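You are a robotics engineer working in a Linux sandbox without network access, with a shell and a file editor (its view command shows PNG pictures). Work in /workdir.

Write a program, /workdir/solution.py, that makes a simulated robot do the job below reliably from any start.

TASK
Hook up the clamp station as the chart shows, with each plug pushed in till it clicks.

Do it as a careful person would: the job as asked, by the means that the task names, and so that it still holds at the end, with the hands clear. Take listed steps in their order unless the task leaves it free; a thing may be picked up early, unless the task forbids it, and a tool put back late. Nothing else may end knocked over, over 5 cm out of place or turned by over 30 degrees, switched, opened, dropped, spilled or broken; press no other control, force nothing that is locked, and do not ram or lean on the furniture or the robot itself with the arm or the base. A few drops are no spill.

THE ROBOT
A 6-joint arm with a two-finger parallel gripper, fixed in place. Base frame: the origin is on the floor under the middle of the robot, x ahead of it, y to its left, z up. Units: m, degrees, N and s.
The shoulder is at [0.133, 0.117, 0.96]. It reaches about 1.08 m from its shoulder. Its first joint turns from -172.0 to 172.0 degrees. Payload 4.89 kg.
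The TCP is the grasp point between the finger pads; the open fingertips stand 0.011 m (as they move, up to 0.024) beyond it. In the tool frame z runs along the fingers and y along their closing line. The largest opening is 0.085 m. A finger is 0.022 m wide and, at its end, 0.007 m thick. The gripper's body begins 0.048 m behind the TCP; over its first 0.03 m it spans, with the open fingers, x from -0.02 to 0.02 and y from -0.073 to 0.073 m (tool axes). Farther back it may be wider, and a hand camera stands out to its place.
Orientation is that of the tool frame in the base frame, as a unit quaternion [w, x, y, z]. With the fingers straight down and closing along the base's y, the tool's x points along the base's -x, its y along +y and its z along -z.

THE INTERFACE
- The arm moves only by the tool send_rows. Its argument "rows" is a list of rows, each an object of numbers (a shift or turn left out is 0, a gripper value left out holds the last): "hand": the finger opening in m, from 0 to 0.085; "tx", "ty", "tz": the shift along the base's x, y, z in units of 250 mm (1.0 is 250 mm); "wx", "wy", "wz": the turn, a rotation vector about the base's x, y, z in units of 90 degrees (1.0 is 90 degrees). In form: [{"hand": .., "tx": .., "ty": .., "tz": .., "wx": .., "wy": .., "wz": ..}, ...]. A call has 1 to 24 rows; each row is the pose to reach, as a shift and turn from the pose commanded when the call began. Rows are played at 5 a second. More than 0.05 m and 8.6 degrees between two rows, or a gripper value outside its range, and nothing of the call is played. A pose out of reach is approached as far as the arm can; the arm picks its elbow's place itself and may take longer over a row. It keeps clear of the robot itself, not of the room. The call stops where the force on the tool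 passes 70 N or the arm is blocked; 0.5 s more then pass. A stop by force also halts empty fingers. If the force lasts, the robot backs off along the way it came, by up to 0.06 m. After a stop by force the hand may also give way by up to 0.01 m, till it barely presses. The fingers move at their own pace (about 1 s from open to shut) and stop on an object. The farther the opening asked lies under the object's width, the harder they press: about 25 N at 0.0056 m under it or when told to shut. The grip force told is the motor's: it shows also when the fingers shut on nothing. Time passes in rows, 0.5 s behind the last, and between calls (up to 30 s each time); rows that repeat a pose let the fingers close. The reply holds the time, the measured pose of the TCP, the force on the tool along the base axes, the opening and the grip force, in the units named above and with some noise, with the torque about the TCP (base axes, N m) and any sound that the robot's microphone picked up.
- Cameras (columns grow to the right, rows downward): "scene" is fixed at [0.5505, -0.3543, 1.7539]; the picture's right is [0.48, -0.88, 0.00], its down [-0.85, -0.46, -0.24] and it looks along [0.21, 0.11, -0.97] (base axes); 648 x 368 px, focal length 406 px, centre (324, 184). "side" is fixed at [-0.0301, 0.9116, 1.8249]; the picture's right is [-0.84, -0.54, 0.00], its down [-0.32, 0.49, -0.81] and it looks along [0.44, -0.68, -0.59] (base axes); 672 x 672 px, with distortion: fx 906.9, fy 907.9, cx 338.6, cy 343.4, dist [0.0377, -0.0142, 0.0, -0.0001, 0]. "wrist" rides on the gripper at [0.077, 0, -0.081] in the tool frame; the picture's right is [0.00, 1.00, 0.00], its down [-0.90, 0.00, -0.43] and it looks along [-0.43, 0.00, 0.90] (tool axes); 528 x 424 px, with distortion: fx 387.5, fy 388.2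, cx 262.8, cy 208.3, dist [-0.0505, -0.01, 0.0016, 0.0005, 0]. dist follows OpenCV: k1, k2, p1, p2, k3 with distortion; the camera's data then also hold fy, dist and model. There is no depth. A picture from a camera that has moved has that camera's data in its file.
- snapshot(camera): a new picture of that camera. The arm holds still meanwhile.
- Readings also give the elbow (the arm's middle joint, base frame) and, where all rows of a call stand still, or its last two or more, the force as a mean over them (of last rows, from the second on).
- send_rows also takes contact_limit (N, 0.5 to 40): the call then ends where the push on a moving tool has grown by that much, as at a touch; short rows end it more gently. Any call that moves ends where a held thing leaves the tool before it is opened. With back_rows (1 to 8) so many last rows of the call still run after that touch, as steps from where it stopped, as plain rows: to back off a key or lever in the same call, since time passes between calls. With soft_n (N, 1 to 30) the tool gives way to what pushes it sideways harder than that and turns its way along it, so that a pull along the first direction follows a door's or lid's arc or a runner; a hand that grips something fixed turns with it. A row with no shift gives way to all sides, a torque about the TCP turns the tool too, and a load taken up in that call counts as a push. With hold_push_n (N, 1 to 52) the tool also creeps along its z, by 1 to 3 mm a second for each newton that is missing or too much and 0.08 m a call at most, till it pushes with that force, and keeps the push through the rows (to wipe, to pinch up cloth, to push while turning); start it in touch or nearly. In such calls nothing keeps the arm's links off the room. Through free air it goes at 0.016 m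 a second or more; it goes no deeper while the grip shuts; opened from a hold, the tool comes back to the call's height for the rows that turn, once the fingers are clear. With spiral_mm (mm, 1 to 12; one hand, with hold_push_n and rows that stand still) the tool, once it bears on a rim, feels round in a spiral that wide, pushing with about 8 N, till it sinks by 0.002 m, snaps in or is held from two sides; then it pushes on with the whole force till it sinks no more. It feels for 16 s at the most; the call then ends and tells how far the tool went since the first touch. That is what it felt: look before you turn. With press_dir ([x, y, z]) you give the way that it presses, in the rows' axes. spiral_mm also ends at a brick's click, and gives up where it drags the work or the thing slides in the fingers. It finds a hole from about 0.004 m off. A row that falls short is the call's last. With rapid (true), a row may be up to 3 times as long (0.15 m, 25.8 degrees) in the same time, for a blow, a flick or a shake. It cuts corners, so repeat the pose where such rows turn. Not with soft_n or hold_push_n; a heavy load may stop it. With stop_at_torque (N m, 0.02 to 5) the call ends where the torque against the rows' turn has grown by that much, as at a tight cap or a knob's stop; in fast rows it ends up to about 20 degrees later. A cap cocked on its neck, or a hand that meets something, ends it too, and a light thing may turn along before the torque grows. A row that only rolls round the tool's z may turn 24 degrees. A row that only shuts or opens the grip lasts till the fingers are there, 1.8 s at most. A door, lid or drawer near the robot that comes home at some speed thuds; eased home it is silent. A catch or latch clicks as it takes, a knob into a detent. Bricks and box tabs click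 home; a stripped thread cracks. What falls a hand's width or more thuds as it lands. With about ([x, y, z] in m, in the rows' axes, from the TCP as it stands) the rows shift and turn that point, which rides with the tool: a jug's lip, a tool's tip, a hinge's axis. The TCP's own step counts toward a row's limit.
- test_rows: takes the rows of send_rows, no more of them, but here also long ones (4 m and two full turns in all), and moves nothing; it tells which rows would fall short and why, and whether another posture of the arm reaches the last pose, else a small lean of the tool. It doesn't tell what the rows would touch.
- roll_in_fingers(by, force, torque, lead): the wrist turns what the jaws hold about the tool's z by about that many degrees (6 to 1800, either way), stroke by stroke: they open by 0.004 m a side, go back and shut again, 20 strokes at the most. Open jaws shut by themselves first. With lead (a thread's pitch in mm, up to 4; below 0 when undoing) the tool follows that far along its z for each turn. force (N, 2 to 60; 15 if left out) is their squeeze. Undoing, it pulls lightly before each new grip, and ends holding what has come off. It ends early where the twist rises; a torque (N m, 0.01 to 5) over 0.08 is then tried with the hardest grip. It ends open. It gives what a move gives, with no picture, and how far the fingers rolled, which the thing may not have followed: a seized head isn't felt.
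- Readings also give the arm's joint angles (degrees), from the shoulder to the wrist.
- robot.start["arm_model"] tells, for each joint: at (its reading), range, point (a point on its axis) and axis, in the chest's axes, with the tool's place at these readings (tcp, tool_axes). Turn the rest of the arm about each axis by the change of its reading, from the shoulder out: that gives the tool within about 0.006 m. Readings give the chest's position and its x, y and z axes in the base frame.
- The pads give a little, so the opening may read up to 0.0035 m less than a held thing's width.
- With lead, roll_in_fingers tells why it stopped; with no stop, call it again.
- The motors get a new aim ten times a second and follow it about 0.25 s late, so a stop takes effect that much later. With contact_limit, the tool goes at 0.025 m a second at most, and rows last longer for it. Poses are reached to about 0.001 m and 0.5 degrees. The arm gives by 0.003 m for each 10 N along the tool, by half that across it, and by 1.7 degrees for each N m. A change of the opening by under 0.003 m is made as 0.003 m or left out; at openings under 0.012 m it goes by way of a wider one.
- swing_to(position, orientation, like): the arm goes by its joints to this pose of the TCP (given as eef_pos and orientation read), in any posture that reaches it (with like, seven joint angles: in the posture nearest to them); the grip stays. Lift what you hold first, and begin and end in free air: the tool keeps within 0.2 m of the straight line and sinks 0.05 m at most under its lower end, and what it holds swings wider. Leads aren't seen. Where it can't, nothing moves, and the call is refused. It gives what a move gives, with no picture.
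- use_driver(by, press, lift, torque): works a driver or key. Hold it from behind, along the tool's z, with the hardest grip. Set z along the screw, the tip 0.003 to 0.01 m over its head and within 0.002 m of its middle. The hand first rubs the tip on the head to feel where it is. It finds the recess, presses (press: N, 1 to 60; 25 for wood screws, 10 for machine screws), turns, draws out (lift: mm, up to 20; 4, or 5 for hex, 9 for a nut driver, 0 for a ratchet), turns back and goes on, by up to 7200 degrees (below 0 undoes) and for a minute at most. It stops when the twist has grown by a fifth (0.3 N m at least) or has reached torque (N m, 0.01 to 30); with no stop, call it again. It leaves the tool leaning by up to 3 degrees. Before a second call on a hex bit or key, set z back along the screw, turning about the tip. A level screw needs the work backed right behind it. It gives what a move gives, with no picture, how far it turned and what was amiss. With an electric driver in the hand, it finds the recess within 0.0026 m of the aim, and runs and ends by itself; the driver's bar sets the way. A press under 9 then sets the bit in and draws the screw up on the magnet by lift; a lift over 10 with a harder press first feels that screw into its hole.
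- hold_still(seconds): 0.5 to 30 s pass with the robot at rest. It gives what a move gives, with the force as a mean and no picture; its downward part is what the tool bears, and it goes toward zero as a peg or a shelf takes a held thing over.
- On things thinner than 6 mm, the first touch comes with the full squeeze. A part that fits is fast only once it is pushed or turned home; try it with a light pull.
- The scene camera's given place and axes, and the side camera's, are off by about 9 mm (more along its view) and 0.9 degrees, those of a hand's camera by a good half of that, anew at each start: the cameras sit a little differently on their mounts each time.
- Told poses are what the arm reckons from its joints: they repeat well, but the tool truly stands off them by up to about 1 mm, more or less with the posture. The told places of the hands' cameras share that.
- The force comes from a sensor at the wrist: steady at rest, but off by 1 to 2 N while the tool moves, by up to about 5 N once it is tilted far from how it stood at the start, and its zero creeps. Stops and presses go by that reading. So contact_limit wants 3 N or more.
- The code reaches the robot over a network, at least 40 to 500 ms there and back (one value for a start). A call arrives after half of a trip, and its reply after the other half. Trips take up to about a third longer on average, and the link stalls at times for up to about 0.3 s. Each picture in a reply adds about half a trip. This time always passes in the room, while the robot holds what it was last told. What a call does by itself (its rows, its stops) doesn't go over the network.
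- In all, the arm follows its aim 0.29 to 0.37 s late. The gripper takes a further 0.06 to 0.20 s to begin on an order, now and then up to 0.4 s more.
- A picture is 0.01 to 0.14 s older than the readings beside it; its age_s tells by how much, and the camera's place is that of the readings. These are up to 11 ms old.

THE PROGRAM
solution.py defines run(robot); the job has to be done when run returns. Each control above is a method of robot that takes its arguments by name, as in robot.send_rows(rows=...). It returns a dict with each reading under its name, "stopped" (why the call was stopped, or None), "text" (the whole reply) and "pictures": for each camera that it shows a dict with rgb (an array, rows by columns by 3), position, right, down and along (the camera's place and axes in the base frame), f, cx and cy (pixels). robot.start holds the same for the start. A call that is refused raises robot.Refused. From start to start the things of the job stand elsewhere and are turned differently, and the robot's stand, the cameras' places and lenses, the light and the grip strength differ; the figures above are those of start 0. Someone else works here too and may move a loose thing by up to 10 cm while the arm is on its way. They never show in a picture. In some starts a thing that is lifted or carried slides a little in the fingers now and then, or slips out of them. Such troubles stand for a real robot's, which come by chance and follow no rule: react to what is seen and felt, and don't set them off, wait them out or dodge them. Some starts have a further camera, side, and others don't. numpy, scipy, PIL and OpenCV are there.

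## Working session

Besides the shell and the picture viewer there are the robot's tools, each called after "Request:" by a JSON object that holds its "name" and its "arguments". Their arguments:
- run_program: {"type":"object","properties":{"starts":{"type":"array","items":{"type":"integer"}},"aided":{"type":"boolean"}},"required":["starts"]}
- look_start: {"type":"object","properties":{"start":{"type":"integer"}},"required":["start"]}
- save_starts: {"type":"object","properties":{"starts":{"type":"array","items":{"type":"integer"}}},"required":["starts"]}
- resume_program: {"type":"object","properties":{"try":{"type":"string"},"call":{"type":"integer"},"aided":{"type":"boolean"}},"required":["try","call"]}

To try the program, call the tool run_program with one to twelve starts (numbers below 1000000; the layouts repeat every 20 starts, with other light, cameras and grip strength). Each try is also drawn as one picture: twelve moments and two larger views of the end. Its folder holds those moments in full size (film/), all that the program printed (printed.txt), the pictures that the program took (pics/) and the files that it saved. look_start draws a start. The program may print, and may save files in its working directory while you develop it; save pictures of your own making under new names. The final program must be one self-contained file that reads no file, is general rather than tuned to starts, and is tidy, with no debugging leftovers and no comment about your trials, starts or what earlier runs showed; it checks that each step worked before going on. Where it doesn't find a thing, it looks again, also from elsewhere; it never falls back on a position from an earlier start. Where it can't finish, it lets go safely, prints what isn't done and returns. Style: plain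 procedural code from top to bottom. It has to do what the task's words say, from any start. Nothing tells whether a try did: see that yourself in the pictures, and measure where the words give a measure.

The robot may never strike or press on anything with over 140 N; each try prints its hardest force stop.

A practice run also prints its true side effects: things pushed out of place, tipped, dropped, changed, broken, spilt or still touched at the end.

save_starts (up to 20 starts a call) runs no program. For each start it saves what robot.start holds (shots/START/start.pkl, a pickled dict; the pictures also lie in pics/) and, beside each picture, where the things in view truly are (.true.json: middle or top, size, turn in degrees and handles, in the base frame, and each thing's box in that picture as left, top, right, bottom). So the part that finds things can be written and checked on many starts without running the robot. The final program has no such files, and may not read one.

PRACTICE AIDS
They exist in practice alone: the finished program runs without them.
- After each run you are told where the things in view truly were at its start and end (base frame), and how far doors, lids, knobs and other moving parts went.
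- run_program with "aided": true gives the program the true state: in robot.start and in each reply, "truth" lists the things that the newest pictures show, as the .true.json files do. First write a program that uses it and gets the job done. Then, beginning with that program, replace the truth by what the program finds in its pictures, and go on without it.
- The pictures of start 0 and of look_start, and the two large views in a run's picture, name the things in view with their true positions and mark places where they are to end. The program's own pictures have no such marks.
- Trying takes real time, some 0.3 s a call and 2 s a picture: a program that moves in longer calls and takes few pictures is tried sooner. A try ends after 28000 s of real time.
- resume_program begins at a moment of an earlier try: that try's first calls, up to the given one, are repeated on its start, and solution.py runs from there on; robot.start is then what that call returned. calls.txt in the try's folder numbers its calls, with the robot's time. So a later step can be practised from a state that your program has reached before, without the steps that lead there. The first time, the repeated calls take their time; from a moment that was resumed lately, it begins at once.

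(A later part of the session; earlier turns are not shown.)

```bash
cd /workdir && cmp solution.py old/sol020_clean.py && echo same && wc solution.py && for s in 200 201 202 204 206 208 210 212 213 217 218 219; do echo "== $s"; cat runs/020_start$s/printed.txt; done; ls runs/020_start204 runs/020_start204/pics | head -100
```

```text
same
 1234  8177 61603 solution.py
== 200
The blue plug slipped out of the fingers.
No loose yellow plug is in sight; looking along the bench's edge.
Done: all ten plugs are home.
== 201
Done: all ten plugs are home.
== 202
Done: all ten plugs are home.
== 204
No loose green plug is in sight; looking along the bench's edge.
No loose green plug is in sight; looking along the bench's edge.
The fingers have no room at the green plug.
Done: all ten plugs are home.
== 206
Done: all ten plugs are home.
== 208
The fingers met something on their way down to the blue plug.
Done: all ten plugs are home.
== 210
Done: all ten plugs are home.
== 212
Done: all ten plugs are home.
== 213
Done: all ten plugs are home.
== 217
Done: all ten plugs are home.
== 218
Done: all ten plugs are home.
== 219
The yellow plug was held up on its way.
The yellow plug was held up on its way.
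Done: all ten plugs are home.
runs/020_start204:
calls.txt
film
film.png
pics
printed.txt
solution.py

runs/020_start204/pics:
000_scene.json
000_scene.png
000_side.json
000_side.png
000_wrist.json
000_wrist.png
002_wrist.json
002_wrist.png
005_wrist.json
005_wrist.png
007_wrist.json
007_wrist.png
009_wrist.json
009_wrist.png
012_wrist.json
012_wrist.png
014_wrist.json
014_wrist.png
016_wrist.json
016_wrist.png
019_wrist.json
019_wrist.png
021_wrist.json
021_wrist.png
024_wrist.json
024_wrist.png
026_wrist.json
026_wrist.png
028_wrist.json
028_wrist.png
031_wrist.json
031_wrist.png
033_wrist.json
033_wrist.png
035_wrist.json
035_wrist.png
039_wrist.json
039_wrist.png
044_wrist.json
044_wrist.png
052_wrist.json
052_wrist.png
063_wrist.json
063_wrist.png
065_wrist.json
065_wrist.png
068_wrist.json
068_wrist.png
070_wrist.json
070_wrist.png
074_wrist.json
074_wrist.png
079_wrist.json
079_wrist.png
088_wrist.json
088_wrist.png
098_wrist.json
098_wrist.png
100_wrist.json
100_wrist.png
103_wrist.json
103_wrist.png
105_wrist.json
105_wrist.png
107_wrist.json
107_wrist.png
111_wrist.json
111_wrist.png
115_wrist.json
115_wrist.png
124_wrist.json
124_wrist.png
134_wrist.json
134_wrist.png
136_wrist.json
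136_wrist.png
138_wrist.json
138_wrist.png
141_wrist.json
141_wrist.png
144_wrist.json
144_wrist.png
149_wrist.json
149_wrist.png
156_wrist.json
156_wrist.png
167_wrist.json
167_wrist.png
169_wrist.json
169_wrist.png
171_wrist.json
```

```bash
cd /workdir && sed -n 1,420p solution.py
```

```text
"""Hooks up the clamp station: five cables, ten plugs, each pushed into its socket till it clicks.

The hand camera first measures the station from its socket holes. Then, cable by cable, the plugs are looked for,
freed from whatever lies on them, gripped by the sleeve and pushed home. A last look at all ten sends any plug
that is not home round again.

Lengths are in m and angles in degrees unless said otherwise. Station coordinates start at the mouth of socket
BOX 2, with x into the sockets, y along their row and z up. A plug's pose is (x, y, z, yaw, pitch) of the middle
of its coloured sleeve, in the base frame.
"""
import cv2
import numpy as np
from scipy.optimize import least_squares
from scipy.spatial import cKDTree
from scipy.spatial.transform import Rotation

# The wiring chart, and each socket's place along the station's row.
CHART = {"red": ("VALVE B", "CLAMP SHUT"), "blue": ("VALVE A", "CLAMP OPEN"), "grey": ("VALVE COIL", "BOX 2"),
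         "yellow": ("SENSOR F1", "BOX 1"), "green": ("SENSOR K1", "BOX 3")}
SOCKETS = {"CLAMP SHUT": 0.353, "CLAMP OPEN": 0.307, "VALVE A": 0.227, "VALVE B": 0.181, "VALVE COIL": 0.134,
           "BOX 1": 0.046, "BOX 2": 0.0, "BOX 3": -0.046, "SENSOR F1": -0.120, "SENSOR K1": -0.185}
HOSE_SOCKETS = ("CLAMP SHUT", "CLAMP OPEN", "VALVE A", "VALVE B")
COLOURS = list(CHART)

PIN = {"red": 0.014, "blue": 0.014, "grey": 0.011, "yellow": 0.011, "green": 0.011}  # how deep a plug goes in
HOME = -0.0225  # station x of a plugged sleeve's middle
CABLE = 0.3  # a cable's length
LENS = np.array([0.077, 0, -0.081])  # the hand camera in the tool frame
WOOD = np.array([1.29, 1.0, 0.69])  # the bench's colour in white light
UP = np.array([0.0, 0.0, 1.0])
DOWN = np.diag([-1.0, 1.0, -1.0])  # the tool's attitude with the fingers straight down

# Views of the sockets: place along the row, distance, yaw and lean.
SURVEY = [(0, 0.24, 0, 25), (-0.12, 0.24, -35, 25), (-0.05, 0.24, 35, 20), (0, 0.24, 0, 5),
          (0.1, 0.22, 0, 40), (0.15, 0.24, -35, 20), (0.22, 0.24, 35, 25), (0.27, 0.24, 0, 5)]

# What is known so far: the last reply and the tool's pose in it (reply, p, R), the corrections of camera and fingers
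# (gain, mount, offset), the station's pose (station), the filled sockets (plugged), where to look first for a loose
# plug (expected) and where the fingers failed to get down (missed).
state = {}


# ---- Geometry and motion ----

def rot(axis, degrees):
    return Rotation.from_euler(axis, degrees, degrees=True).as_matrix()


def attitude(yaw, lean):
    """The tool's attitude with the fingers down, leaning forward and turned about the vertical."""
    return rot("z", yaw) @ rot("y", -lean) @ DOWN


def direction(yaw, pitch):
    yaw, pitch = np.broadcast_arrays(np.radians(yaw), np.radians(pitch))
    return np.stack([np.cos(yaw) * np.cos(pitch), np.sin(yaw) * np.cos(pitch), np.sin(pitch)], axis=-1)


def unit(v):
    return v / (np.linalg.norm(v, axis=-1, keepdims=True) + 1e-12)


def wrap(degrees):
    return (degrees + 180) % 360 - 180


def ramp(x, low, high):
    return np.clip((x - low) / (high - low), 0, 1)


def station_point(local, pose=None):
    pose = state["station"] if pose is None else pose
    return pose[:3] + np.asarray(local) @ rot("z", pose[3]).T


def station_local(points):
    return (points - state["station"][:3]) @ rot("z", state["station"][3])


def bench():
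    """The height of the bench top."""
    return state["station"][2] - 0.052


def note(reply):
    """Keeps a reply and the pose of the finger pads in it."""
    w, x, y, z = reply["orientation"]
    state["R"] = Rotation.from_quat([x, y, z, w]).as_matrix()
    state["p"] = reply["eef_pos"] + state["R"][:, 1] * state["offset"]
    state["reply"] = reply
    return reply


def row(shift, turn=(0, 0, 0), hand=None):
    """A row for send_rows from a shift and a rotation vector in radians."""
    values = [*(np.asarray(shift) / 0.25), *(np.asarray(turn) / (np.pi / 2))]
    out = dict(zip(("tx", "ty", "tz", "wx", "wy", "wz"), map(float, values)))
    if hand is not None:
        out["hand"] = float(hand)
    return out


def wrist_turn(p, R):
    """About how far the last joint stands from the middle of its range with the tool at this pose."""
    return wrap(np.degrees(np.arctan2(-R[0, 1], R[1, 1]) - np.arctan2(p[1], p[0])) + 15)


def move(robot, p, R=None, hand=None, step=0.04, **options):
    """Moves the TCP in a straight line; a wide turn goes the way round that the wrist allows."""
    R = state["R"] if R is None else R
    swing = wrist_turn(p, R) - wrist_turn(state["p"], state["R"])
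    legs = [(p, R)]
    if abs(swing) > 120:
        legs.insert(0, ((p + state["p"]) / 2, rot("z", swing / 2) @ state["R"]))
    for place, attitude_there in legs:
        for _ in range(4):
            shift = place - state["p"]
            turn = Rotation.from_matrix(attitude_there @ state["R"].T).as_rotvec()
            n = int(max(np.linalg.norm(shift) / step, np.degrees(np.linalg.norm(turn)) / 8)) + 1
            parts = [i / n for i in range(1, n + 1)] + [1.0]
            reply = note(robot.send_rows(rows=[row(shift * s, turn * s, hand) for s in parts[:24]], **options))
            if reply["stopped"]:
                return reply
            if len(parts) <= 24:
                break
    return reply


# ---- The hand camera ----

def make_view(picture, gap):
    """A picture with its colour cast taken out by the bench's wood, and with its camera's and the tool's data."""
    rgb = picture["rgb"].astype(np.float32) + 1
    hue, sat, _ = cv2.split(cv2.cvtColor(cv2.blur(rgb, (5, 5)) / 256, cv2.COLOR_RGB2HSV))
    wood = (hue > 22) & (hue < 40) & (sat > 0.33) & (sat < 0.62)
    if wood.mean() > 0.1:
        state["gain"] = WOOD * 105 / np.median(rgb[wood], axis=0)
    axes = np.column_stack([picture[key] for key in ("right", "down", "along")])
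    return {"rgb": rgb * state.get("gain", np.ones(3)).astype(np.float32),
            "C": np.array(picture["position"], float), "R": Rotation.from_matrix(axes).as_matrix(),
            "K": np.array([[picture["f"], 0, picture["cx"]], [0, picture["fy"], picture["cy"]], [0, 0, 1]]),
            "dist": np.array(picture["dist"], float), "gap": gap, "tcp": state["p"], "tool": state["R"]}


def look(robot):
    reply = robot.snapshot(camera="wrist")
    return make_view(reply["pictures"]["wrist"], state["reply"]["finger_gap"])


def camera(view, mount=None):
    """The camera's place and axes, corrected for how it sits on its mount."""
    mount = state["mount"] if mount is None else mount
    return view["C"] + view["R"] @ mount[:3], view["R"] @ Rotation.from_rotvec(mount[3:]).as_matrix()


def project(view, points, mount=None):
    C, R = camera(view, mount)
    q = (points - C) @ R
    depth = np.maximum(q[..., 2], 0.01)
    x, y = np.clip(q[..., 0] / depth, -1.3, 1.3), np.clip(q[..., 1] / depth, -1.3, 1.3)
    k1, k2, p1, p2, k3 = view["dist"]
    r2 = x * x + y * y
    radial = 1 + r2 * (k1 + r2 * (k2 + r2 * k3))
    u = x * radial + 2 * p1 * x * y + p2 * (r2 + 2 * x * x)
    v = y * radial + 2 * p2 * x * y + p1 * (r2 + 2 * y * y)
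    K = view["K"]
    return np.stack([K[0, 0] * u + K[0, 2], K[1, 1] * v + K[1, 2]], axis=-1)


def ray(view, pixel):
    flat = cv2.undistortPoints(np.asarray(pixel, float).reshape(1, 1, 2), view["K"], view["dist"])[0, 0]
    return unit(camera(view)[1] @ [*flat, 1])


def intersect(views, pixels):
    """The point nearest to the rays through these pixels."""
    A, b = np.zeros((3, 3)), np.zeros(3)
    for view, pixel in zip(views, pixels):
        across = np.eye(3) - np.outer(ray(view, pixel), ray(view, pixel))
        A, b = A + across, b + across @ camera(view)[0]
    return np.linalg.lstsq(A, b, rcond=None)[0]


def sample(image, pixels):
    """The image's values at an array of pixels of any shape; zero outside the image."""
    count, width = pixels.size // 2, 128
    table = np.zeros((count // width + 1, width, 2), np.float32)
    table.reshape(-1, 2)[:count] = pixels.reshape(-1, 2)
    values = cv2.remap(image, table, None, cv2.INTER_LINEAR).reshape(-1, *image.shape[2:])
    return values[:count].reshape(pixels.shape[:-1] + image.shape[2:])


def aim(target, distance, yaw, lean):
    """The tool's pose that puts a point in the middle of the picture."""
    R = attitude(yaw, lean)
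    sight = attitude(yaw, lean + 25.7)[:, 2]
    return target - sight * distance - R @ LENS, R


# ---- Measuring the station ----

def junction_box(view):
    """The middle of the largest broad yellow patch."""
    hue, sat, val = cv2.split(cv2.cvtColor(cv2.GaussianBlur(view["rgb"], (0, 0), 1.0) / 256, cv2.COLOR_RGB2HSV))
    mask = ((hue > 41) & (hue < 62) & (sat > 0.68) & (val > 0.15)).astype(np.uint8)
    mask = cv2.morphologyEx(mask, cv2.MORPH_CLOSE, np.ones((5, 5), np.uint8))
    mask = cv2.morphologyEx(mask, cv2.MORPH_OPEN, cv2.getStructuringElement(cv2.MORPH_ELLIPSE, (17, 17)))
    count, _, stats, centres = cv2.connectedComponentsWithStats(mask)
    return centres[1 + np.argmax(stats[1:, cv2.CC_STAT_AREA])] if count > 1 else None


def sight_box(robot, y):
    """Looks down on the bench and then slantwise at the yellow junction box; gives the box's place."""
    move(robot, np.array([0.6, y, 1.25]), attitude(0, 0), hand=0.085)
    above = look(robot)
    first = junction_box(above)
    if first is None:
        return None
    sight = ray(above, first)
    rough = above["C"] + sight * (0.8 - above["C"][2]) / sight[2]
    move(robot, *aim(rough - [0, 0.04, 0], 0.36, 0, 30))
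    slanted = look(robot)
    second = junction_box(slanted)
    return None if second is None else intersect([above, slanted], [first, second])


def find_hole(view, name):
    """The pixel of a socket's hole: a dark disc in a bright ring, near where the station's pose puts it."""
    pitch, half_ring, half_patch = 0.00025, 30, 78
    radius = (0.0034 if name in HOSE_SOCKETS else 0.0045) / pitch
    a, b = np.meshgrid(*[np.arange(-half_patch, half_patch + 1) * pitch] * 2)
    pixels = project(view, station_point(np.stack([np.zeros_like(a), SOCKETS[name] + a, b], axis=-1)))
    u, v = pixels[half_patch, half_patch]
    if not (20 < u < 508 and 20 < v < 275):
        return None
    patch = np.log(sample(view["rgb"][..., 0].copy(), pixels) + 8)
    x, y = np.meshgrid(*[np.arange(-half_ring, half_ring + 1)] * 2)
    r, sector = np.hypot(x, y), (np.arctan2(y, x) // (np.pi / 4)) % 8

    def mean(region):
        return cv2.matchTemplate(patch, (region / region.sum()).astype(np.float32), cv2.TM_CCORR)

    ring, disc = (r > radius + 1) & (r < radius + 9), r < radius - 1
    steps = np.array([mean(ring & (sector == i)) - mean(disc & (sector == i)) for i in range(8)])
    i, j = np.unravel_index(np.argmax(steps.min(axis=0) + 0.3 * steps.mean(axis=0)), steps.shape[1:])
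    if steps[:, i, j].min() < 0.2:
        return None
    spokes = direction(np.arange(0, 360, 15), 0)[:, :2]
    radii = np.arange(radius - 6, radius + 6, 0.25)
    centre = np.array([j, i], float) + half_ring
    for _ in range(3):
        profile = sample(patch, centre + spokes[:, None] * radii[:, None])
        rise = np.maximum(np.diff(profile, axis=1), 0) ** 2 + 1e-12
        edge = rise @ radii[1:] / rise.sum(axis=1)
        centre += spokes.T @ edge * 2 / len(spokes)
    return sample(pixels.astype(np.float32), centre).astype(float)


def adjust(sightings, guess):
    """Fits the camera's mount and the station's pose to the sighted holes; gives each one's error in pixels."""
    def residuals(x):
        errors = [project(view, station_point([0, SOCKETS[name], 0], x[6:]), x[:6]) - pixel
                  for view, name, pixel in sightings]
        prior = [x[:3] / 0.005, x[3:6] / 0.01, (x[6:] - guess) / [0.02, 0.02, 0.02, 5]]
        return np.concatenate(errors + prior)

    start = np.concatenate([state["mount"], state["station"]])
    fit = least_squares(residuals, start, loss="soft_l1", x_scale=[0.001] * 9 + [0.1])
    state["mount"], state["station"] = fit.x[:6], fit.x[6:]
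    return np.linalg.norm(fit.fun[:2 * len(sightings)].reshape(-1, 2), axis=1)


def finger_offset(view):
    """How far along the closing line the finger pads are seen to stand from the told TCP."""
    across, along = np.arange(-240, 241) * 0.0001, np.arange(12)[:, None] * 0.002
    pads = view["tcp"] + np.stack(np.broadcast_arrays(0.011, across, along), axis=-1) @ view["tool"].T
    profile = sample(np.log(cv2.GaussianBlur(view["rgb"], (0, 0), 0.8) + 12), project(view, pads))
    edges = np.sqrt(np.linalg.norm(profile[:, 4:] - profile[:, :-4], axis=2))
    symmetry = sum(np.convolve(line, line, "same") for line in edges - edges.mean(axis=1, keepdims=True))
    middle, reach = len(symmetry) // 2, 70
    return (np.argmax(symmetry[middle - reach:middle + reach + 1]) - reach) * 0.00005


def survey(robot):
    """Measures the station's pose and the camera's mount from the socket holes; tells whether they fit."""
    for y in (-0.17, 0.08, -0.4, 0.3):
        state["mount"] = np.zeros(6)
        box = sight_box(robot, y)
        if box is None or not 0.7 < box[2] < 0.9:
            continue
        guess = np.array([box[0] - 0.041, box[1], box[2] + 0.003, 0])
        state["station"], views, sightings = guess.copy(), [], []
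        for along, distance, yaw, lean in SURVEY:
            move(robot, *aim(station_point([0, along, 0]), distance, yaw, lean), hand=0.025)
            views.append(look(robot))
            holes = {name: find_hole(views[-1], name) for name in SOCKETS}
            sightings += [(views[-1], name, pixel) for name, pixel in holes.items() if pixel is not None]
            errors = adjust(sightings, guess)
        if np.sum(errors < 0.8) >= max(20, 0.7 * len(errors)):
            state["offset"] = np.median([finger_offset(view) for view in views])
            return True
    return False


# ---- Finding plugs ----

def colour_maps(view):
    """Per pixel, from 0 to 1: each cable's colour, a boot's dark, whether the fingers leave it in sight ("seen")
    and whether no cable of another colour hides it either ("open red" and so on)."""
    if "maps" not in view:
        r, g, b = cv2.split(cv2.GaussianBlur(view["rgb"], (0, 0), 0.7) + 5)
        x, y = np.log(r / g), np.log(b / g)
        rows, columns = np.indices(g.shape)
        seen = (rows < 240 + view["gap"] * 400) | (abs(columns - 263) < view["gap"] * 1600 - 32)
        neutral = ramp(y - x, -0.42, -0.2) * ramp(x - y, -0.35, -0.2) * ramp(-abs(y), -0.3, -0.18)
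        maps = {"blue": ramp(y - x, 0.25, 0.55) * ramp(y, 0.05, 0.2),
                "red": ramp(x, 0.48, 0.78),
                "yellow": ramp(-y, 0.8, 1.08) * ramp(-abs(x - 0.18), -0.3, -0.2),
                "green": ramp(-x, 0.1, 0.45) * ramp(-y, 0.1, 0.3),
                "grey": neutral * ramp(g, 45, 68),
                "dark": ramp(-np.maximum(np.maximum(r, g), b), -78, -52),
                "seen": seen.astype(np.float32)}
        for colour in COLOURS:
            cover = np.max([maps[c] for c in COLOURS if c not in (colour, "grey")], axis=0)
            maps["open " + colour] = maps["seen"] * (1 - cv2.dilate(cover, np.ones((3, 3))) * (1 - maps[colour]))
        view["maps"] = maps
    return view["maps"]


def on_plug(view, centre, axis, local):
    """The pixels of points given in mm along a plug, across it and toward the camera."""
    centre, axis = centre[..., None, :], axis[..., None, :]
    side = unit(np.cross(axis, camera(view)[0] - centre))
    facing = np.cross(side, axis)
    return project(view, centre + (local[:, :1] * axis + local[:, 1:2] * side + local[:, 2:] * facing) / 1000)


def patch_points(along, across, radius):
    return [(s, t, np.sqrt(max(radius ** 2 - t ** 2, 0))) for s in along for t in across]


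def plug_score(views, colour, centre, axis):
    """How well (0 to 1) the views show a coloured sleeve, a dark boot and a cable at each of these poses."""
    tests = [(patch_points((-9.5, -3, 3, 9.5), (-6.5, 0, 6.5), 8.5), colour, 1, 3),
             (patch_points((-8, 0, 8), (-11, 11), 0), colour, 0, 1.5),
             (patch_points((15, 19), (-5, 0, 5), 8), colour, 0, 0.3 if colour == "grey" else 1),
             (patch_points((-19.5, -17, -14.5), (-2, 2), 4.5), "dark", 1, 2.5),
             (patch_points((-20, -17), (-8.5, 8.5), 0), "dark", 0, 0.5),
             (patch_points((-25, -29), (0,), 2.5), colour, 1, 1)]
    total, weight = 0, 0
    for view in views:
        maps = colour_maps(view)
        for local, name, wanted, share in tests:
            pixels = on_plug(view, centre, axis, np.array(local))
            seen = sample(maps["open " + colour], pixels)
            agreement = 1 - abs(sample(maps[name], pixels) - wanted)
            total += share * (seen * agreement + 0.1 * (1 - seen)).mean(axis=-1)
            weight += share * (seen + 0.2 * (1 - seen)).mean(axis=-1)
    return total / weight


def pose_score(views, colour, poses):
    return plug_score(views, colour, poses[..., :3], direction(poses[..., 3], poses[..., 4]))


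def climb(views, colour, pose, spread, floor):
    """Improves a plug's pose by rounds of sampling that narrow down on the best scores above a floor."""
    random, spread = np.random.default_rng(0), np.array(spread, float)
    for _ in range(6):
        poses = pose + spread * random.standard_normal((150, 5))
        scores = pose_score(views, colour, poses) - np.maximum(floor - poses[:, 2], 0) * 20
        elite = poses[np.argsort(-scores)[:12]]
        pose, spread = elite.mean(axis=0), 0.35 * spread + 0.65 * elite.std(axis=0)
    return pose


def outline(colour, from_behind):
    """Edge points of boot and sleeve (mm): place, outward normal, and the colour inside."""
    boot_end, sleeve_end = (2.7, 5.3) if from_behind else (3.4, 7.8)
    edges = [((s, k * 8.5, 0), (0, k, 0), colour) for s in (-9, -5, -1, 3, 7, 10) for k in (-1, 1)]
    edges += [((s, k * (5.3 + (s + 11.5) * 0.19), 0), (0, k, 0), "dark") for s in (-20, -18, -16) for k in (-1, 1)]
    edges += [(p, (1, 0, 0), colour) for p in patch_points((11.5,), (-6, -4, -2, 0, 2, 4, 6), 8.4)]
    edges += [(p, (-1, 0, 0), "dark") for p in patch_points((-21.5,), (-1, 0, 1), boot_end)]
    edges += [(p, (-1, 0, 0), colour) for p in patch_points((-11.5,), (-3, -1.5, 0, 1.5, 3), sleeve_end)]
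    return [np.array(column) for column in zip(*edges)]


def find_edges(view, colour, pose, reach):
    """Looks for a plug's edges within about so many pixels of its outline; says how far each can be trusted."""
    centre, axis, maps = pose[:3], direction(*pose[3:]), colour_maps(view)
    local, outward, inside = outline(colour, axis @ (camera(view)[0] - centre) < 0)
    pixels = on_plug(view, centre, axis, local)
    normal = unit(on_plug(view, centre, axis, local + outward) - pixels)
    offsets, each = np.arange(-4.5, 4.51, 0.25), np.arange(len(local))
    lines, normals = pixels[:, None] + normal[:, None] * offsets[:, None], normal[:, None]
    step = np.linalg.norm(sample(view["rgb"], lines + normals / 2) - sample(view["rgb"], lines - normals / 2), axis=-1)
    inner = lines - 2.5 * normals
    right = np.where(inside[:, None] == "dark", sample(maps["dark"], inner), sample(maps[colour], inner))
    peak = np.argmax(step * (0.1 + right) * np.exp(-(offsets / reach) ** 2 / 2), axis=1)
    near = abs(np.arange(len(offsets)) - peak[:, None]) <= 6
    weights = near * np.maximum(step - 0.6 * step[each, peak, None], 0) + 1e-9
    place = pixels + normal * (weights @ offsets / weights.sum(axis=1))[:, None]
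    trust = ramp(step[each, peak], 2, 8) * ramp(right[each, peak], 0, 0.5) * sample(maps["open " + colour], pixels)
    return local, normal, place, trust


def fit_edges(views, colour, start, slack):
    """Refines a plug's pose on its edges, within about the slack; also gives the share of the edges that agree."""
    def residuals(x, found):
        errors = [((on_plug(view, x[:3], direction(*x[3:]), local) - place) * normal).sum(axis=1) * trust
                  for view, (local, normal, place, trust) in zip(views, found)]
        return np.concatenate(errors + [(x - start) / slack * 0.5])

    pose = start
    for reach in (4.0, 2.0, 1.5):
        found = [find_edges(view, colour, pose, reach) for view in views]
        fit = least_squares(residuals, pose, args=(found,), loss="cauchy", f_scale=0.5,
                            x_scale=[0.001, 0.001, 0.001, 1, 1], max_nfev=12)
        pose = fit.x
    trust = np.concatenate([edges[3] for edges in found])
```

View /workdir/runs/020_start204/film.png

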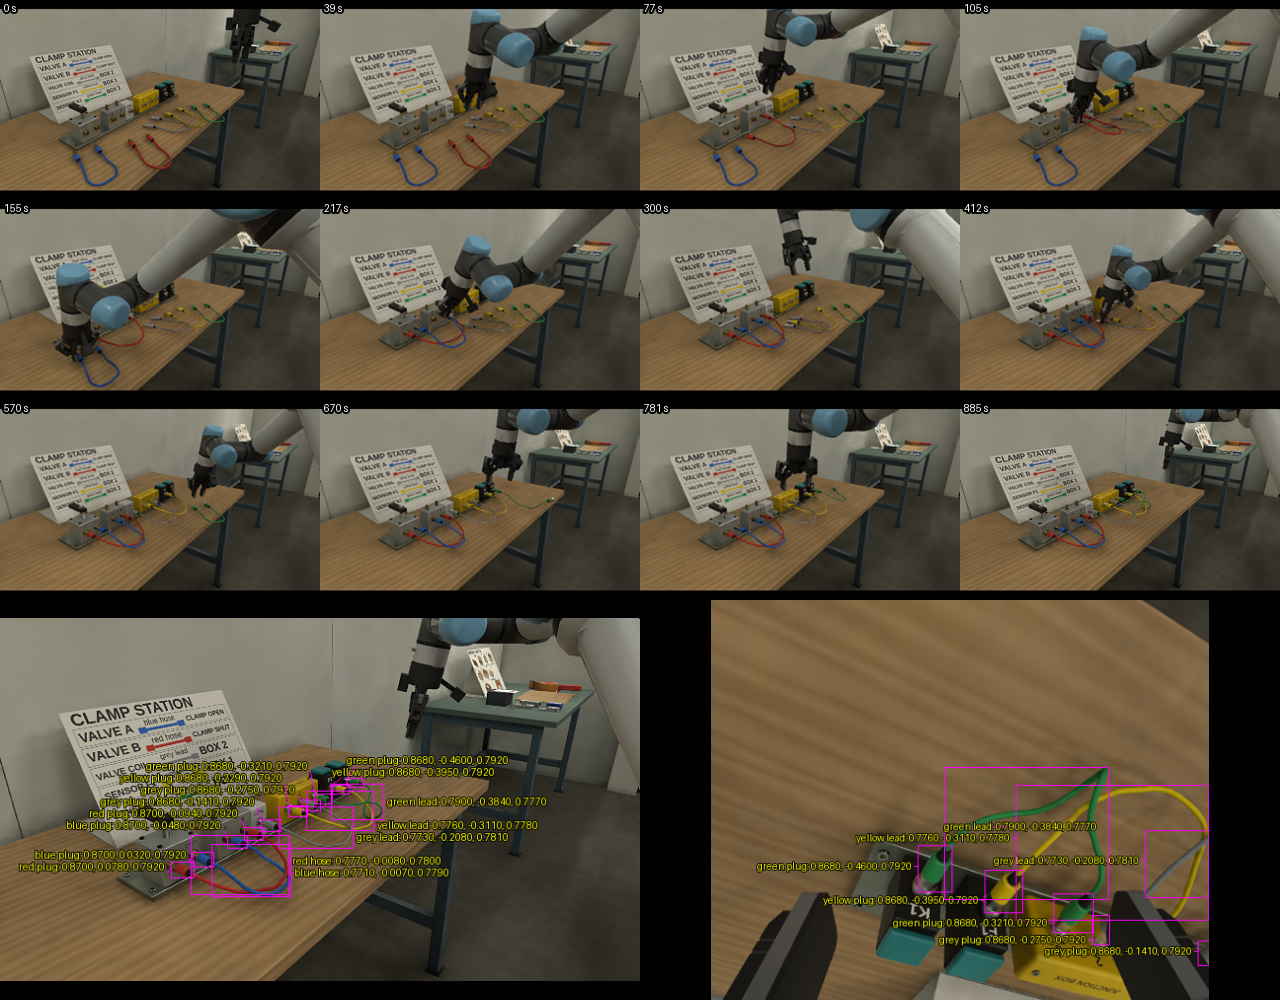

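View /workdir/runs/020_start200/film.png

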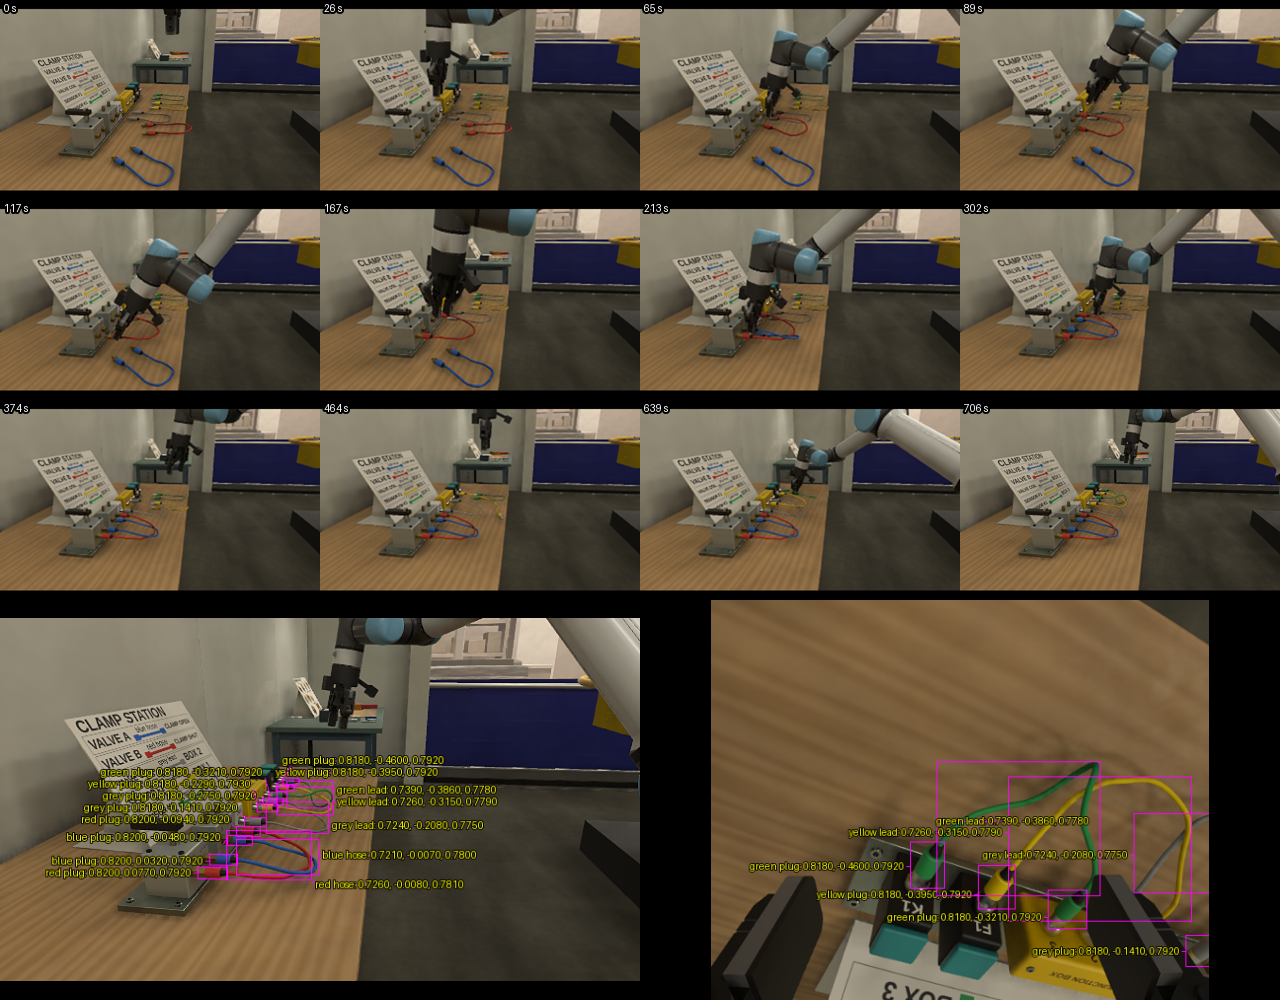

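```bash
cd /workdir && sed -n 420,830p solution.py
```

```text
    trust = np.concatenate([edges[3] for edges in found])
    return pose, np.mean((abs(fit.fun[:-5]) < 0.8) * trust)


def grid(middle, half, heights, pitch):
    x, y = (np.arange(-h, h, pitch) for h in half)
    return np.stack(np.meshgrid(middle[0] + x, middle[1] + y, heights, indexing="ij"), axis=-1).reshape(-1, 3)


def thickness(views, colour, points):
    """How fully (0 to 1) the views show a colour a sleeve's width round each point."""
    shown = seen = 0
    for view in views:
        maps, pixels = colour_maps(view), project(view, points)
        blur = 0.004 * view["K"][0, 0] / np.linalg.norm(camera(view)[0] - points.mean(axis=0))
        shown += sample(cv2.GaussianBlur(maps[colour] * maps["seen"], (0, 0), blur), pixels)
        seen += sample(cv2.GaussianBlur(maps["open " + colour], (0, 0), blur), pixels)
    return shown / np.maximum(seen, 0.6 * len(views) + 0.1)


def find_plugs(views, colour, points, spots):
    """Fits a plug to so many of the thickest spots of a colour among the points; gives the best three at most."""
    floor = points[:, 2].min()
    raised = points[:, 2].max() > floor
    pitches = (-30, 0, 25) if raised else (0,)
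    turns = np.tile([(yaw, pitch) for yaw in range(-180, 180, 15) for pitch in pitches], (3, 1))
    shifts = np.repeat([-0.005, 0, 0.005], len(turns) // 3)[:, None] * direction(*turns.T)
    thick, plugs = thickness(views, colour, points), []
    keep = (thick > 0.6) & (station_local(points)[:, 0] < -0.004)
    for _ in range(spots):
        points, thick = points[keep], thick[keep]
        if not len(points):
            break
        spot = points[np.argmax(thick)]
        keep = np.linalg.norm((points - spot) * [1, 1, 0.5], axis=1) > 0.011
        poses = np.column_stack([spot + shifts, turns])
        scores = pose_score(views, colour, poses)
        if scores.max() >= 0.6:
            pose = climb(views, colour, poses[np.argmax(scores)], [0.002, 0.002, 0.003 * raised, 8, 12 * raised], floor)
            plugs.append({"colour": colour, "pose": pose, "score": pose_score(views, colour, pose)})
    return distinct([plug for plug in plugs if plug["score"] > 0.72])[:3]


def distinct(plugs):
    """Keeps the best of each group of finds that would overlap."""
    kept, cores = [], np.zeros((0, 3))
    for plug in sorted(plugs, key=lambda p: -p["score"]):
        core = plug["pose"][:3] + np.outer([-0.012, -0.004, 0.004, 0.012], direction(*plug["pose"][3:]))
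        if np.all(np.linalg.norm(core[:, None] - cores, axis=2) > 0.011):
            kept.append(plug)
            cores = np.vstack([cores, core])
    return kept


def ridge(view, held, lean, changes):
    """The colour changes along the top line of a held plug, for each slide and tilt in the fingers given."""
    R, angle = view["tool"], np.radians(lean - changes[:, 1])
    centre = view["tcp"] + R @ held + np.outer(changes[:, 0], R[:, 2])
    axis = np.column_stack([-np.cos(angle), np.zeros_like(angle), np.sin(angle)]) @ R.T
    corners = np.array([(-27, 2.7), (-21.5, 2.7), (-21.4, 3.4), (-11.5, 5.3), (-11.4, 8.5), (11.5, 8.5), (17, 8)])
    along, up = (np.interp(np.arange(91), [0, 10, 12, 32, 44, 82, 90], column) / 1000 for column in corners.T)
    line = centre[:, None] + along[:, None] * axis[:, None] + up[:, None] * np.cross(axis, R[:, 1])[:, None]
    image = np.log(cv2.GaussianBlur(view["rgb"], (0, 0), 1.2) + 12)
    profile = sum(sample(image, project(view, line + R[:, 1] * side)) for side in (-0.001, 0, 0.001)) / 3
    change = np.tanh((profile[:, 2:] - profile[:, :-2]) / 0.15)
    return unit(change.reshape(len(change), -1))


# ---- Finding cables and what lies on them ----

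def free_sockets(colour):
    return [name for name in CHART[colour] if name not in state["plugged"]]


def seated_pose(name):
    return np.array([*station_point([HOME, SOCKETS[name], 0]), state["station"][3], 0])


def socket_at(pose):
    """The socket that a plug at this pose sticks in, if any."""
    local = station_local(pose[:3])
    return next((n for n, y in SOCKETS.items() if np.linalg.norm((local - [-0.027, y, 0]) * [0.7, 1, 1]) < 0.008), None)


def overview(robot, colour, y):
    """The likeliest plugs of a colour in one picture of the bench before this part of the station."""
    R = attitude(state["station"][3], 2)
    move(robot, station_point([-0.25, y, 0.33]) - R @ LENS, R, hand=0.085)
    points = grid(station_point([-0.125, y, 0]), (0.12, 0.24), [bench() + 0.0085], 0.003)
    return find_plugs([look(robot)], colour, points, 30)[:2]


def scan(robot, middle):
    """Takes four pictures of a place on the bench from different sides."""
    yaw, views = state["station"][3], []
    middle = np.array([middle[0], middle[1], bench()])
    order = 1 if state["p"][1] > middle[1] else -1
    for x, y, z, turn, lean in ((-0.18, 0.14, 0.27, -25, 10), (-0.05, 0.05, 0.32, 0, -17),
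                                (-0.05, -0.05, 0.32, 0, -17), (-0.18, -0.14, 0.27, 25, 10))[::order]:
        R = attitude(yaw + turn, lean)
        move(robot, middle + rot("z", yaw) @ [x, y, z] - R @ LENS, R, hand=0.085)
        views.append(look(robot))
    return views


def dense(points):
    return points[cKDTree(points).query_ball_point(points, 0.0061, return_length=True) >= 8]


def verdicts(view):
    """Per pixel and colour: 1 where it shows, -9 where it doesn't, 0 where that can't be told and in a frame round."""
    maps = colour_maps(view)
    table = np.dstack([np.where(maps["open " + c] < 0.5, 0, np.where(maps[c] > 0.5, 1, -9)) for c in COLOURS])
    floor = cv2.morphologyEx(np.maximum(maps["grey"], maps["dark"]), cv2.MORPH_OPEN, np.ones((35, 35))) > 0.3
    table[cv2.dilate(floor.astype(np.uint8), np.ones((13, 13))) > 0, COLOURS.index("grey")] = 0
    return np.pad(table.astype(np.int8), ((1, 1), (1, 1), (0, 0)))


def cable_points(views, middle):
    """Points over the bench that no view contradicts: per colour, those that three views show and those that two do."""
    tables, layers = [verdicts(view) for view in views], []
    for height in np.arange(0.0025, 0.1, 0.002):
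        points = grid(middle - [0.04, 0, 0], (0.12, 0.14), [bench() + height], 0.002)
        votes = np.zeros((len(points), len(COLOURS)), np.int8)
        for done, (view, table) in enumerate(zip(views, tables), 1):
            C = camera(view)[0]
            u, v = np.clip(np.rint(project(view, points)).astype(int) + 1, 0, np.array(table.shape[1::-1]) - 1).T
            behind = station_local(C + (points - C) * ((bench() - C[2]) / (points[:, 2:] - C[2])))
            votes += np.minimum(table[v, u], behind[:, :1] < 0.002)  # the station's own colours don't count
            alive = votes.max(axis=1) >= max(done + 2 - len(views), 0)
            points, votes = points[alive], votes[alive]
        layers.append((points, votes))
    points, votes = map(np.vstack, zip(*layers))
    return [{c: dense(points[votes[:, i] >= least]) for i, c in enumerate(COLOURS)} for least in (3, 2)]


def plug_hull(pose):
    """Points on a plug's surface, from its boot to its pin."""
    along = np.arange(-0.0215, 0.036, 0.003)[:, None]
    radius = np.interp(along, [-0.0215, -0.0125, -0.0115, 0.0225, 0.0235], [0.0034, 0.0053, 0.0085, 0.0085, 0.0035])
    angles = np.linspace(0, 2 * np.pi, 12, endpoint=False)
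    local = np.stack(np.broadcast_arrays(along, radius * np.cos(angles), radius * np.sin(angles)), axis=-1)
    return pose[:3] + local.reshape(-1, 3) @ (rot("z", pose[3]) @ rot("y", -pose[4])).T


def unexplained(points, views, colour, pose, radius, rear, nose):
    """Keeps the points that some view shows in their colour and not in line with a rod at this pose."""
    axis, apart = direction(*pose[3:]), np.zeros(len(points), bool)
    for view in views:
        maps, sight = colour_maps(view), unit(points - camera(view)[0])
        offset = points - pose[:3]
        offset -= sight * (offset * sight).sum(axis=1, keepdims=True)
        slanted = axis - sight * (sight @ axis)[:, None]
        along = np.clip((offset * slanted).sum(axis=1) / (slanted ** 2).sum(axis=1), -rear, nose)
        shown = sample(maps[colour] * maps["open " + colour], project(view, points)) > 0.25
        apart |= shown & (np.linalg.norm(offset - slanted * along[:, None], axis=1) > radius)
    return points[apart]


def around(points, place, reach):
    return points[np.linalg.norm(points[:, :3] - place[:3], axis=1) < reach]


def away_from(points, path, distance):
    return points[np.linalg.norm(points[:, None] - path, axis=2).min(axis=1) > distance]


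def trace(points, start, heading):
    """Follows a cable in steps of 8 mm."""
    path, misses = [start], 0
    while len(path) < 20 and misses < 4:
        ahead = path[-1] + heading * 0.008
        near = around(points, ahead, 0.008) - ahead
        misses = 0 if len(near) > 4 else misses + 1
        if not misses:
            ahead += near.mean(axis=0) - heading * (near.mean(axis=0) @ heading)
        heading = unit(heading + unit(ahead - path[-1]))
        path.append(ahead)
    return np.array(path[:len(path) - misses])


def lying_on(views, colour, path, cables):
    """The loose cables that hide a stretch of this one from above, each with the place where it does."""
    line = np.vstack([np.linspace(a, b, 8, endpoint=False) for a, b in zip(path, path[1:])] + [path[-1:]])
    steep = sorted(views, key=lambda view: view["R"][2, 2])[:2]
    found = {}
    for other in COLOURS:
        if other != colour and len(free_sockets(other)) == 2 and len(cables[other]):
            near = cKDTree(cables[other]).query_ball_point(line, 0.01, return_length=True) >= 20
            hidden = []
            for view in steep:
                maps, pixels = colour_maps(view), project(view, line)
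                hidden.append(near & (sample(maps[other], pixels) > 0.5) & (sample(maps[colour], pixels) < 0.3))
            if np.sum(hidden, axis=1).min() >= 2 and np.sum(hidden) >= 6:
                found[other] = np.median(line[np.any(hidden, axis=0)], axis=0)
    return found


def study(views, colour, middle):
    """Gives the loose plugs of a colour round a place, each with its cable's course and what lies in the way."""
    points = grid(middle, (0.08, 0.1), bench() + np.arange(0.0085, 0.08, 0.004), 0.004)
    plugs = [plug for c in COLOURS for plug in find_plugs(views, c, points, 10)]
    for plug in plugs:
        plug["pose"], edges = fit_edges(views, plug["colour"], plug["pose"], [0.003, 0.003, 0.003, 10, 10])
        plug["score"] += edges / 4
    plugs = distinct([plug for plug in plugs if plug["score"] > 0.85])
    cables, faint = cable_points(views, middle)
    for plug in plugs:
        cables = {c: unexplained(cables[c], views, c, plug["pose"], 0.0115, 0.012, 0.027) for c in COLOURS}
    mine = [plug for plug in plugs if plug["colour"] == colour and socket_at(plug["pose"]) not in state["plugged"]]
    for plug in mine:
        axis = direction(*plug["pose"][3:])
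        plug["own"] = unexplained(cables[colour], views, colour, plug["pose"], 0.009, 0.04, 0)
        plug["path"] = trace(faint[colour], plug["pose"][:3] - axis * 0.022, -axis)
        plug["under"] = lying_on(views, colour, plug["path"], cables)
        plug["others"] = np.vstack([cables[c] for c in COLOURS if c != colour]
                                   + [plug_hull(p["pose"]) for p in plugs if p is not plug])
        plug["loops"] = np.vstack([cables[c] for c in COLOURS if not free_sockets(c)] + [np.zeros((0, 3))])
    return mine[:len(free_sockets(colour))]


def among(plugs, place):
    return any(np.linalg.norm((place - plug["pose"][:3]) * [1, 1, 0.3]) < 0.016 for plug in plugs)


def look_round(robot, colour, place, known):
    """Adds the loose plugs of a colour that lie round a place to the known ones."""
    new = [plug for plug in study(scan(robot, place), colour, place) if not among(known, plug["pose"][:3])]
    return (known + new)[:len(free_sockets(colour))]


def locate(robot, colour):
    """Finds the loose plugs of a cable: where one was just left, then all along the bench, then before its sockets."""
    plugs, spotted, free = [], [], free_sockets(colour)
    if colour in state["expected"]:
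        plugs = look_round(robot, colour, state["expected"].pop(colour), plugs)
    between = np.mean([SOCKETS[name] for name in CHART[colour]])
    for y in sorted((-0.2, 0.07, 0.34), key=lambda y: abs(y - between)):
        if max(len(plugs), sum(plug["score"] > 0.83 for plug in spotted)) < len(free):
            spotted = distinct(spotted + overview(robot, colour, y))
    places = [plug["pose"][:3] for plug in spotted]
    if not plugs and len(places) > 1 and np.linalg.norm(places[0] - places[1]) < 0.13:
        plugs = look_round(robot, colour, (places[0] + places[1]) / 2, plugs)
    for place in places:
        if len(plugs) < len(free) and not among(plugs, place):
            plugs = look_round(robot, colour, place, plugs)
    for name in free:
        if not plugs:
            plugs = look_round(robot, colour, station_point([-0.08, SOCKETS[name], 0]), plugs)
    return plugs


# ---- Planning; costs count about one for each mm that the hand would cut into something ----

def obstacles(loose):
    """Adds the station and the plugged ends to loose points; a fourth column tells how stiff each point is."""
    y, z = np.meshgrid(np.arange(-0.23, 0.39, 0.004), np.arange(-0.052, 0.045, 0.004))
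    rigid = [station_point(np.column_stack([np.full(y.size, 0.008), y.ravel(), z.ravel()]))]
    for name in state["plugged"]:
        rigid.append(plug_hull(seated_pose(name)))
        stub = [(x, SOCKETS[name] + side, 0) for x in np.arange(-0.06, -0.044, 0.002) for side in (-0.003, 0.003)]
        loose = np.vstack([loose, station_point(stub)])
    rigid, stiffness = np.vstack(rigid), np.full(len(loose), 0.25)
    for name in state["plugged"]:
        to_boot = np.linalg.norm(loose - station_point([-0.044, SOCKETS[name], 0]), axis=1)
        stiffness = np.maximum(stiffness, 1 - 15 * to_boot)
    return np.vstack([np.column_stack([loose, stiffness]), np.column_stack([rigid, np.full(len(rigid), 3)])])


def grasp_pose(pose, lean, ahead=0.0):
    """The tool's pose for taking a thing with the very fingertips, which stay just clear of the bench."""
    R = attitude(pose[3], lean + pose[4])
    tilt = np.radians(abs(lean + pose[4]))
    past = (min(pose[2] - bench() - 0.0015, 0.009) - 0.011 * np.sin(tilt)) / np.cos(tilt)
    return pose[:3] + direction(*pose[3:]) * ahead - R[:, 2] * (0.024 - past), R


def overlap(depths):
    """The mean of the four greatest depths, in mm."""
    return 1000 * np.sort(np.append(np.maximum(depths, 0), np.zeros(4)))[-4:].mean()


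def clash(things, tcp, R, gap):
    """How far fingers, linkage and camera cut into things on their way in along the tool's axis."""
    u, v, w = ((things[:, :3] - tcp) @ R).T
    back = 0.024 - w
    thick = np.interp(back, [0.036, 0.04, 0.1, 0.11], [0.011, 0.02, 0.02, 0.04])
    wide = gap / 2 + np.interp(back, [0, 0.018, 0.035, 0.048, 0.07, 0.1], [0.007, 0.009, 0.017, 0.031, 0.036, 0.05])
    tips = np.minimum.reduce([0.012 - abs(u), gap / 2 + 0.008 - abs(v), back + 0.001])
    body = np.minimum.reduce([thick + 0.001 - abs(u), wide + 0.001 - abs(v), back + 0.001])
    lens = np.minimum.reduce([0.025 - abs(u - LENS[0]), 0.025 - abs(v), LENS[2] + 0.012 - w])
    return 2 * overlap(tips) + overlap(np.maximum(body, lens) * things[:, 3])


def hooks(points, pose, R):
    """How far things lie over the nose of a plug that is lifted along the tool's axis."""
    frame = np.column_stack([direction(*pose[3:]), R[:, 1], -R[:, 2]])
    along, side, above = np.linalg.solve(frame, (points - pose[:3]).T)
    return overlap(np.minimum.reduce([along, 0.037 - along, 0.009 - abs(side), above]))


def awkward(tcp, R):
    """A cost for poses beyond the arm's reach or the wrist's range, or with the camera over the station."""
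    stretch = np.linalg.norm((tcp - R[:, 2] * 0.242)[:2] - [0.06, 0]) - 0.905
    overhang = station_local(tcp + R @ LENS)[0] + 0.02
    return 1500 * max(stretch, 0) + 1000 * max(overhang, 0) + 100 * (abs(wrist_turn(tcp, R)) > 162)


def missed(place, reach):
    return 12 * sum(np.linalg.norm(place - spot) < reach for spot in state["missed"])


def plan_grasp(pose, things, leans, aheads, openings):
    """The cheapest grasp of a plug among these leans, shifts along it, and openings with their shifts across it."""
    things, grasps = around(things, pose, 0.15), []
    for lean in leans:
        for ahead in aheads:
            centre, R = grasp_pose(pose, lean, ahead)
            base = 0.12 * abs(lean - 15) + max(abs(lean + pose[4] - 10) - 24, 0) + 400 * abs(ahead)
            base += awkward(centre, R) + hooks(things[things[:, 3] < 3, :3], pose, R)
            for gap, aside in openings:
                cost = base + 100 * (0.034 - gap + abs(aside)) + clash(things, centre + R[:, 1] * aside, R, gap)
                grasps.append({"cost": cost, "pose": pose, "lean": lean, "ahead": ahead, "gap": gap, "aside": aside})
    return min(grasps, key=lambda grasp: grasp["cost"])


def crowding(x, y, things):
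    """What it would cost to take a plug that lay straight on the bench at this place before the station."""
    pose = np.array([*station_point([x, y, -0.0435]), state["station"][3], 0])
    return plan_grasp(pose, things, (15, 30), (0,), [(0.028, 0)])["cost"]


def rate_grasp(plug):
    """The best grasp of a plug; places where the fingers failed to get down cost more."""
    things = obstacles(np.vstack([plug["own"], plug["others"]]))
    openings = (0.034, 0), (0.028, 0), (0.024, 0), (0.028, 0.002), (0.028, -0.002)
    grasp = plan_grasp(plug["pose"], things, (15, 10, 22, 30), (0, -0.004, 0.004), openings)
    return dict(grasp, cost=grasp["cost"] + missed(plug["pose"][:3], 0.008), plug=plug, colour=plug["colour"])


def free_gap(name, side):
    """The distance from a socket to the next plugged one on a side."""
    gaps = [(SOCKETS[other] - SOCKETS[name]) * side for other in state["plugged"]]
    return min([gap for gap in gaps if gap > 0], default=1)


def spans():
    """The stretches along the station that plugged cables stand over."""
    ends = [[SOCKETS[name] for name in names if name in state["plugged"]] for names in CHART.values()]
    return [(min(ys), max(ys)) for ys in ends if ys]


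def covered(*ys):
    return any(low < max(ys) + 0.035 and high > min(ys) - 0.035 for low, high in spans())


def plan_connection(plugs):
    """Picks the plug and the socket so that a first end leaves the second one room to be taken.

    Gives the best job as things lie, and the one that would be best if its plug lay free. A job's side tells
    where along the station the cable's other end trails; it is 0 once that end is plugged.
    """
    jobs = []
    for plug in plugs:
        pose, free, grasp = plug["pose"], free_sockets(plug["colour"]), rate_grasp(plug)
        if socket_at(pose) in free:
            job = dict(grasp, socket=socket_at(pose), side=0, total=0)
            return job, job
        other = next((p["pose"][:3] for p in plugs if p is not plug), plug["path"][-1])
        side = np.sign((other - pose[:3]) @ direction(pose[3] + 90, 0)) * (len(free) == 2)
        (x, y, z), other_y = station_local(pose[:3]), station_local(other)[1]
        for name, partner in zip(free, free[::-1]):
            goal, gap = SOCKETS[name], free_gap(name, side)
            roomy = abs(other_y - y) > 0.12 and not covered(other_y + 0.8 * (goal - y))
            cramped = 0 if roomy else 60 * ramp(-gap, -0.115, -0.07) + 2 * (gap < 0.15)
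            wound = x > -0.15 and z < -0.03 and any(a < y < b and not a <= goal <= b for a, b in spans())
            flipped = side * (SOCKETS[partner] - goal) < 0
            extra = cramped + 30 * wound + 3 * flipped + 10 * abs(y - goal)
            jobs.append(dict(grasp, socket=name, side=side, total=grasp["cost"] + extra, extra=extra))
    return min(jobs, key=lambda job: job["total"]), min(jobs, key=lambda job: job["extra"] + 0.1 * job["cost"])


def outward(colour):
    """The way along the station in which a cable is out of the others' way."""
    return 1 if CHART[colour][0] in HOSE_SOCKETS else -1


def plan_aside(plugs, way, limit):
    """Plans to lay a loose cable down beyond a limit that is measured along the station, the given way."""
    jobs = []
    for plug in plugs:
        grasp, here = rate_grasp(plug), station_local(plug["pose"][:3])[1]
        leading = all(way * station_local(p["pose"][:3])[1] <= way * here for p in plugs)
        side = -way if leading else way
        still = obstacles(away_from(plug["others"], np.array([p["pose"][:3] for p in plugs]), 0.037))
        for beyond in (0, 0.015, 0.03):
            y = np.clip(way * (max(limit + 0.075 * leading, way * here + 0.03) + beyond), -0.29, 0.5)
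            if way * (y - here) > 0.02:
                later = crowding(-0.07, y, still) + crowding(-0.07, y + 0.06 * side, still)
                total = grasp["cost"] + 0.2 * later + 100 * beyond + 10 * (not leading)
                jobs.append(dict(grasp, goal=[-0.07, y, -0.042], side=side, total=total))
    return min(jobs, key=lambda job: job["total"], default=None)


def plan_unhook(first, second):
    """For two cables that lie over each other in turn: plans to lift the leg that starts on top over the other one."""
    def steps(plug, place):
        return np.argmin(np.linalg.norm(plug["path"] - place, axis=1))

    legs = []
    for plugs, other in ((first, second[0]["colour"]), (second, first[0]["colour"])):
```

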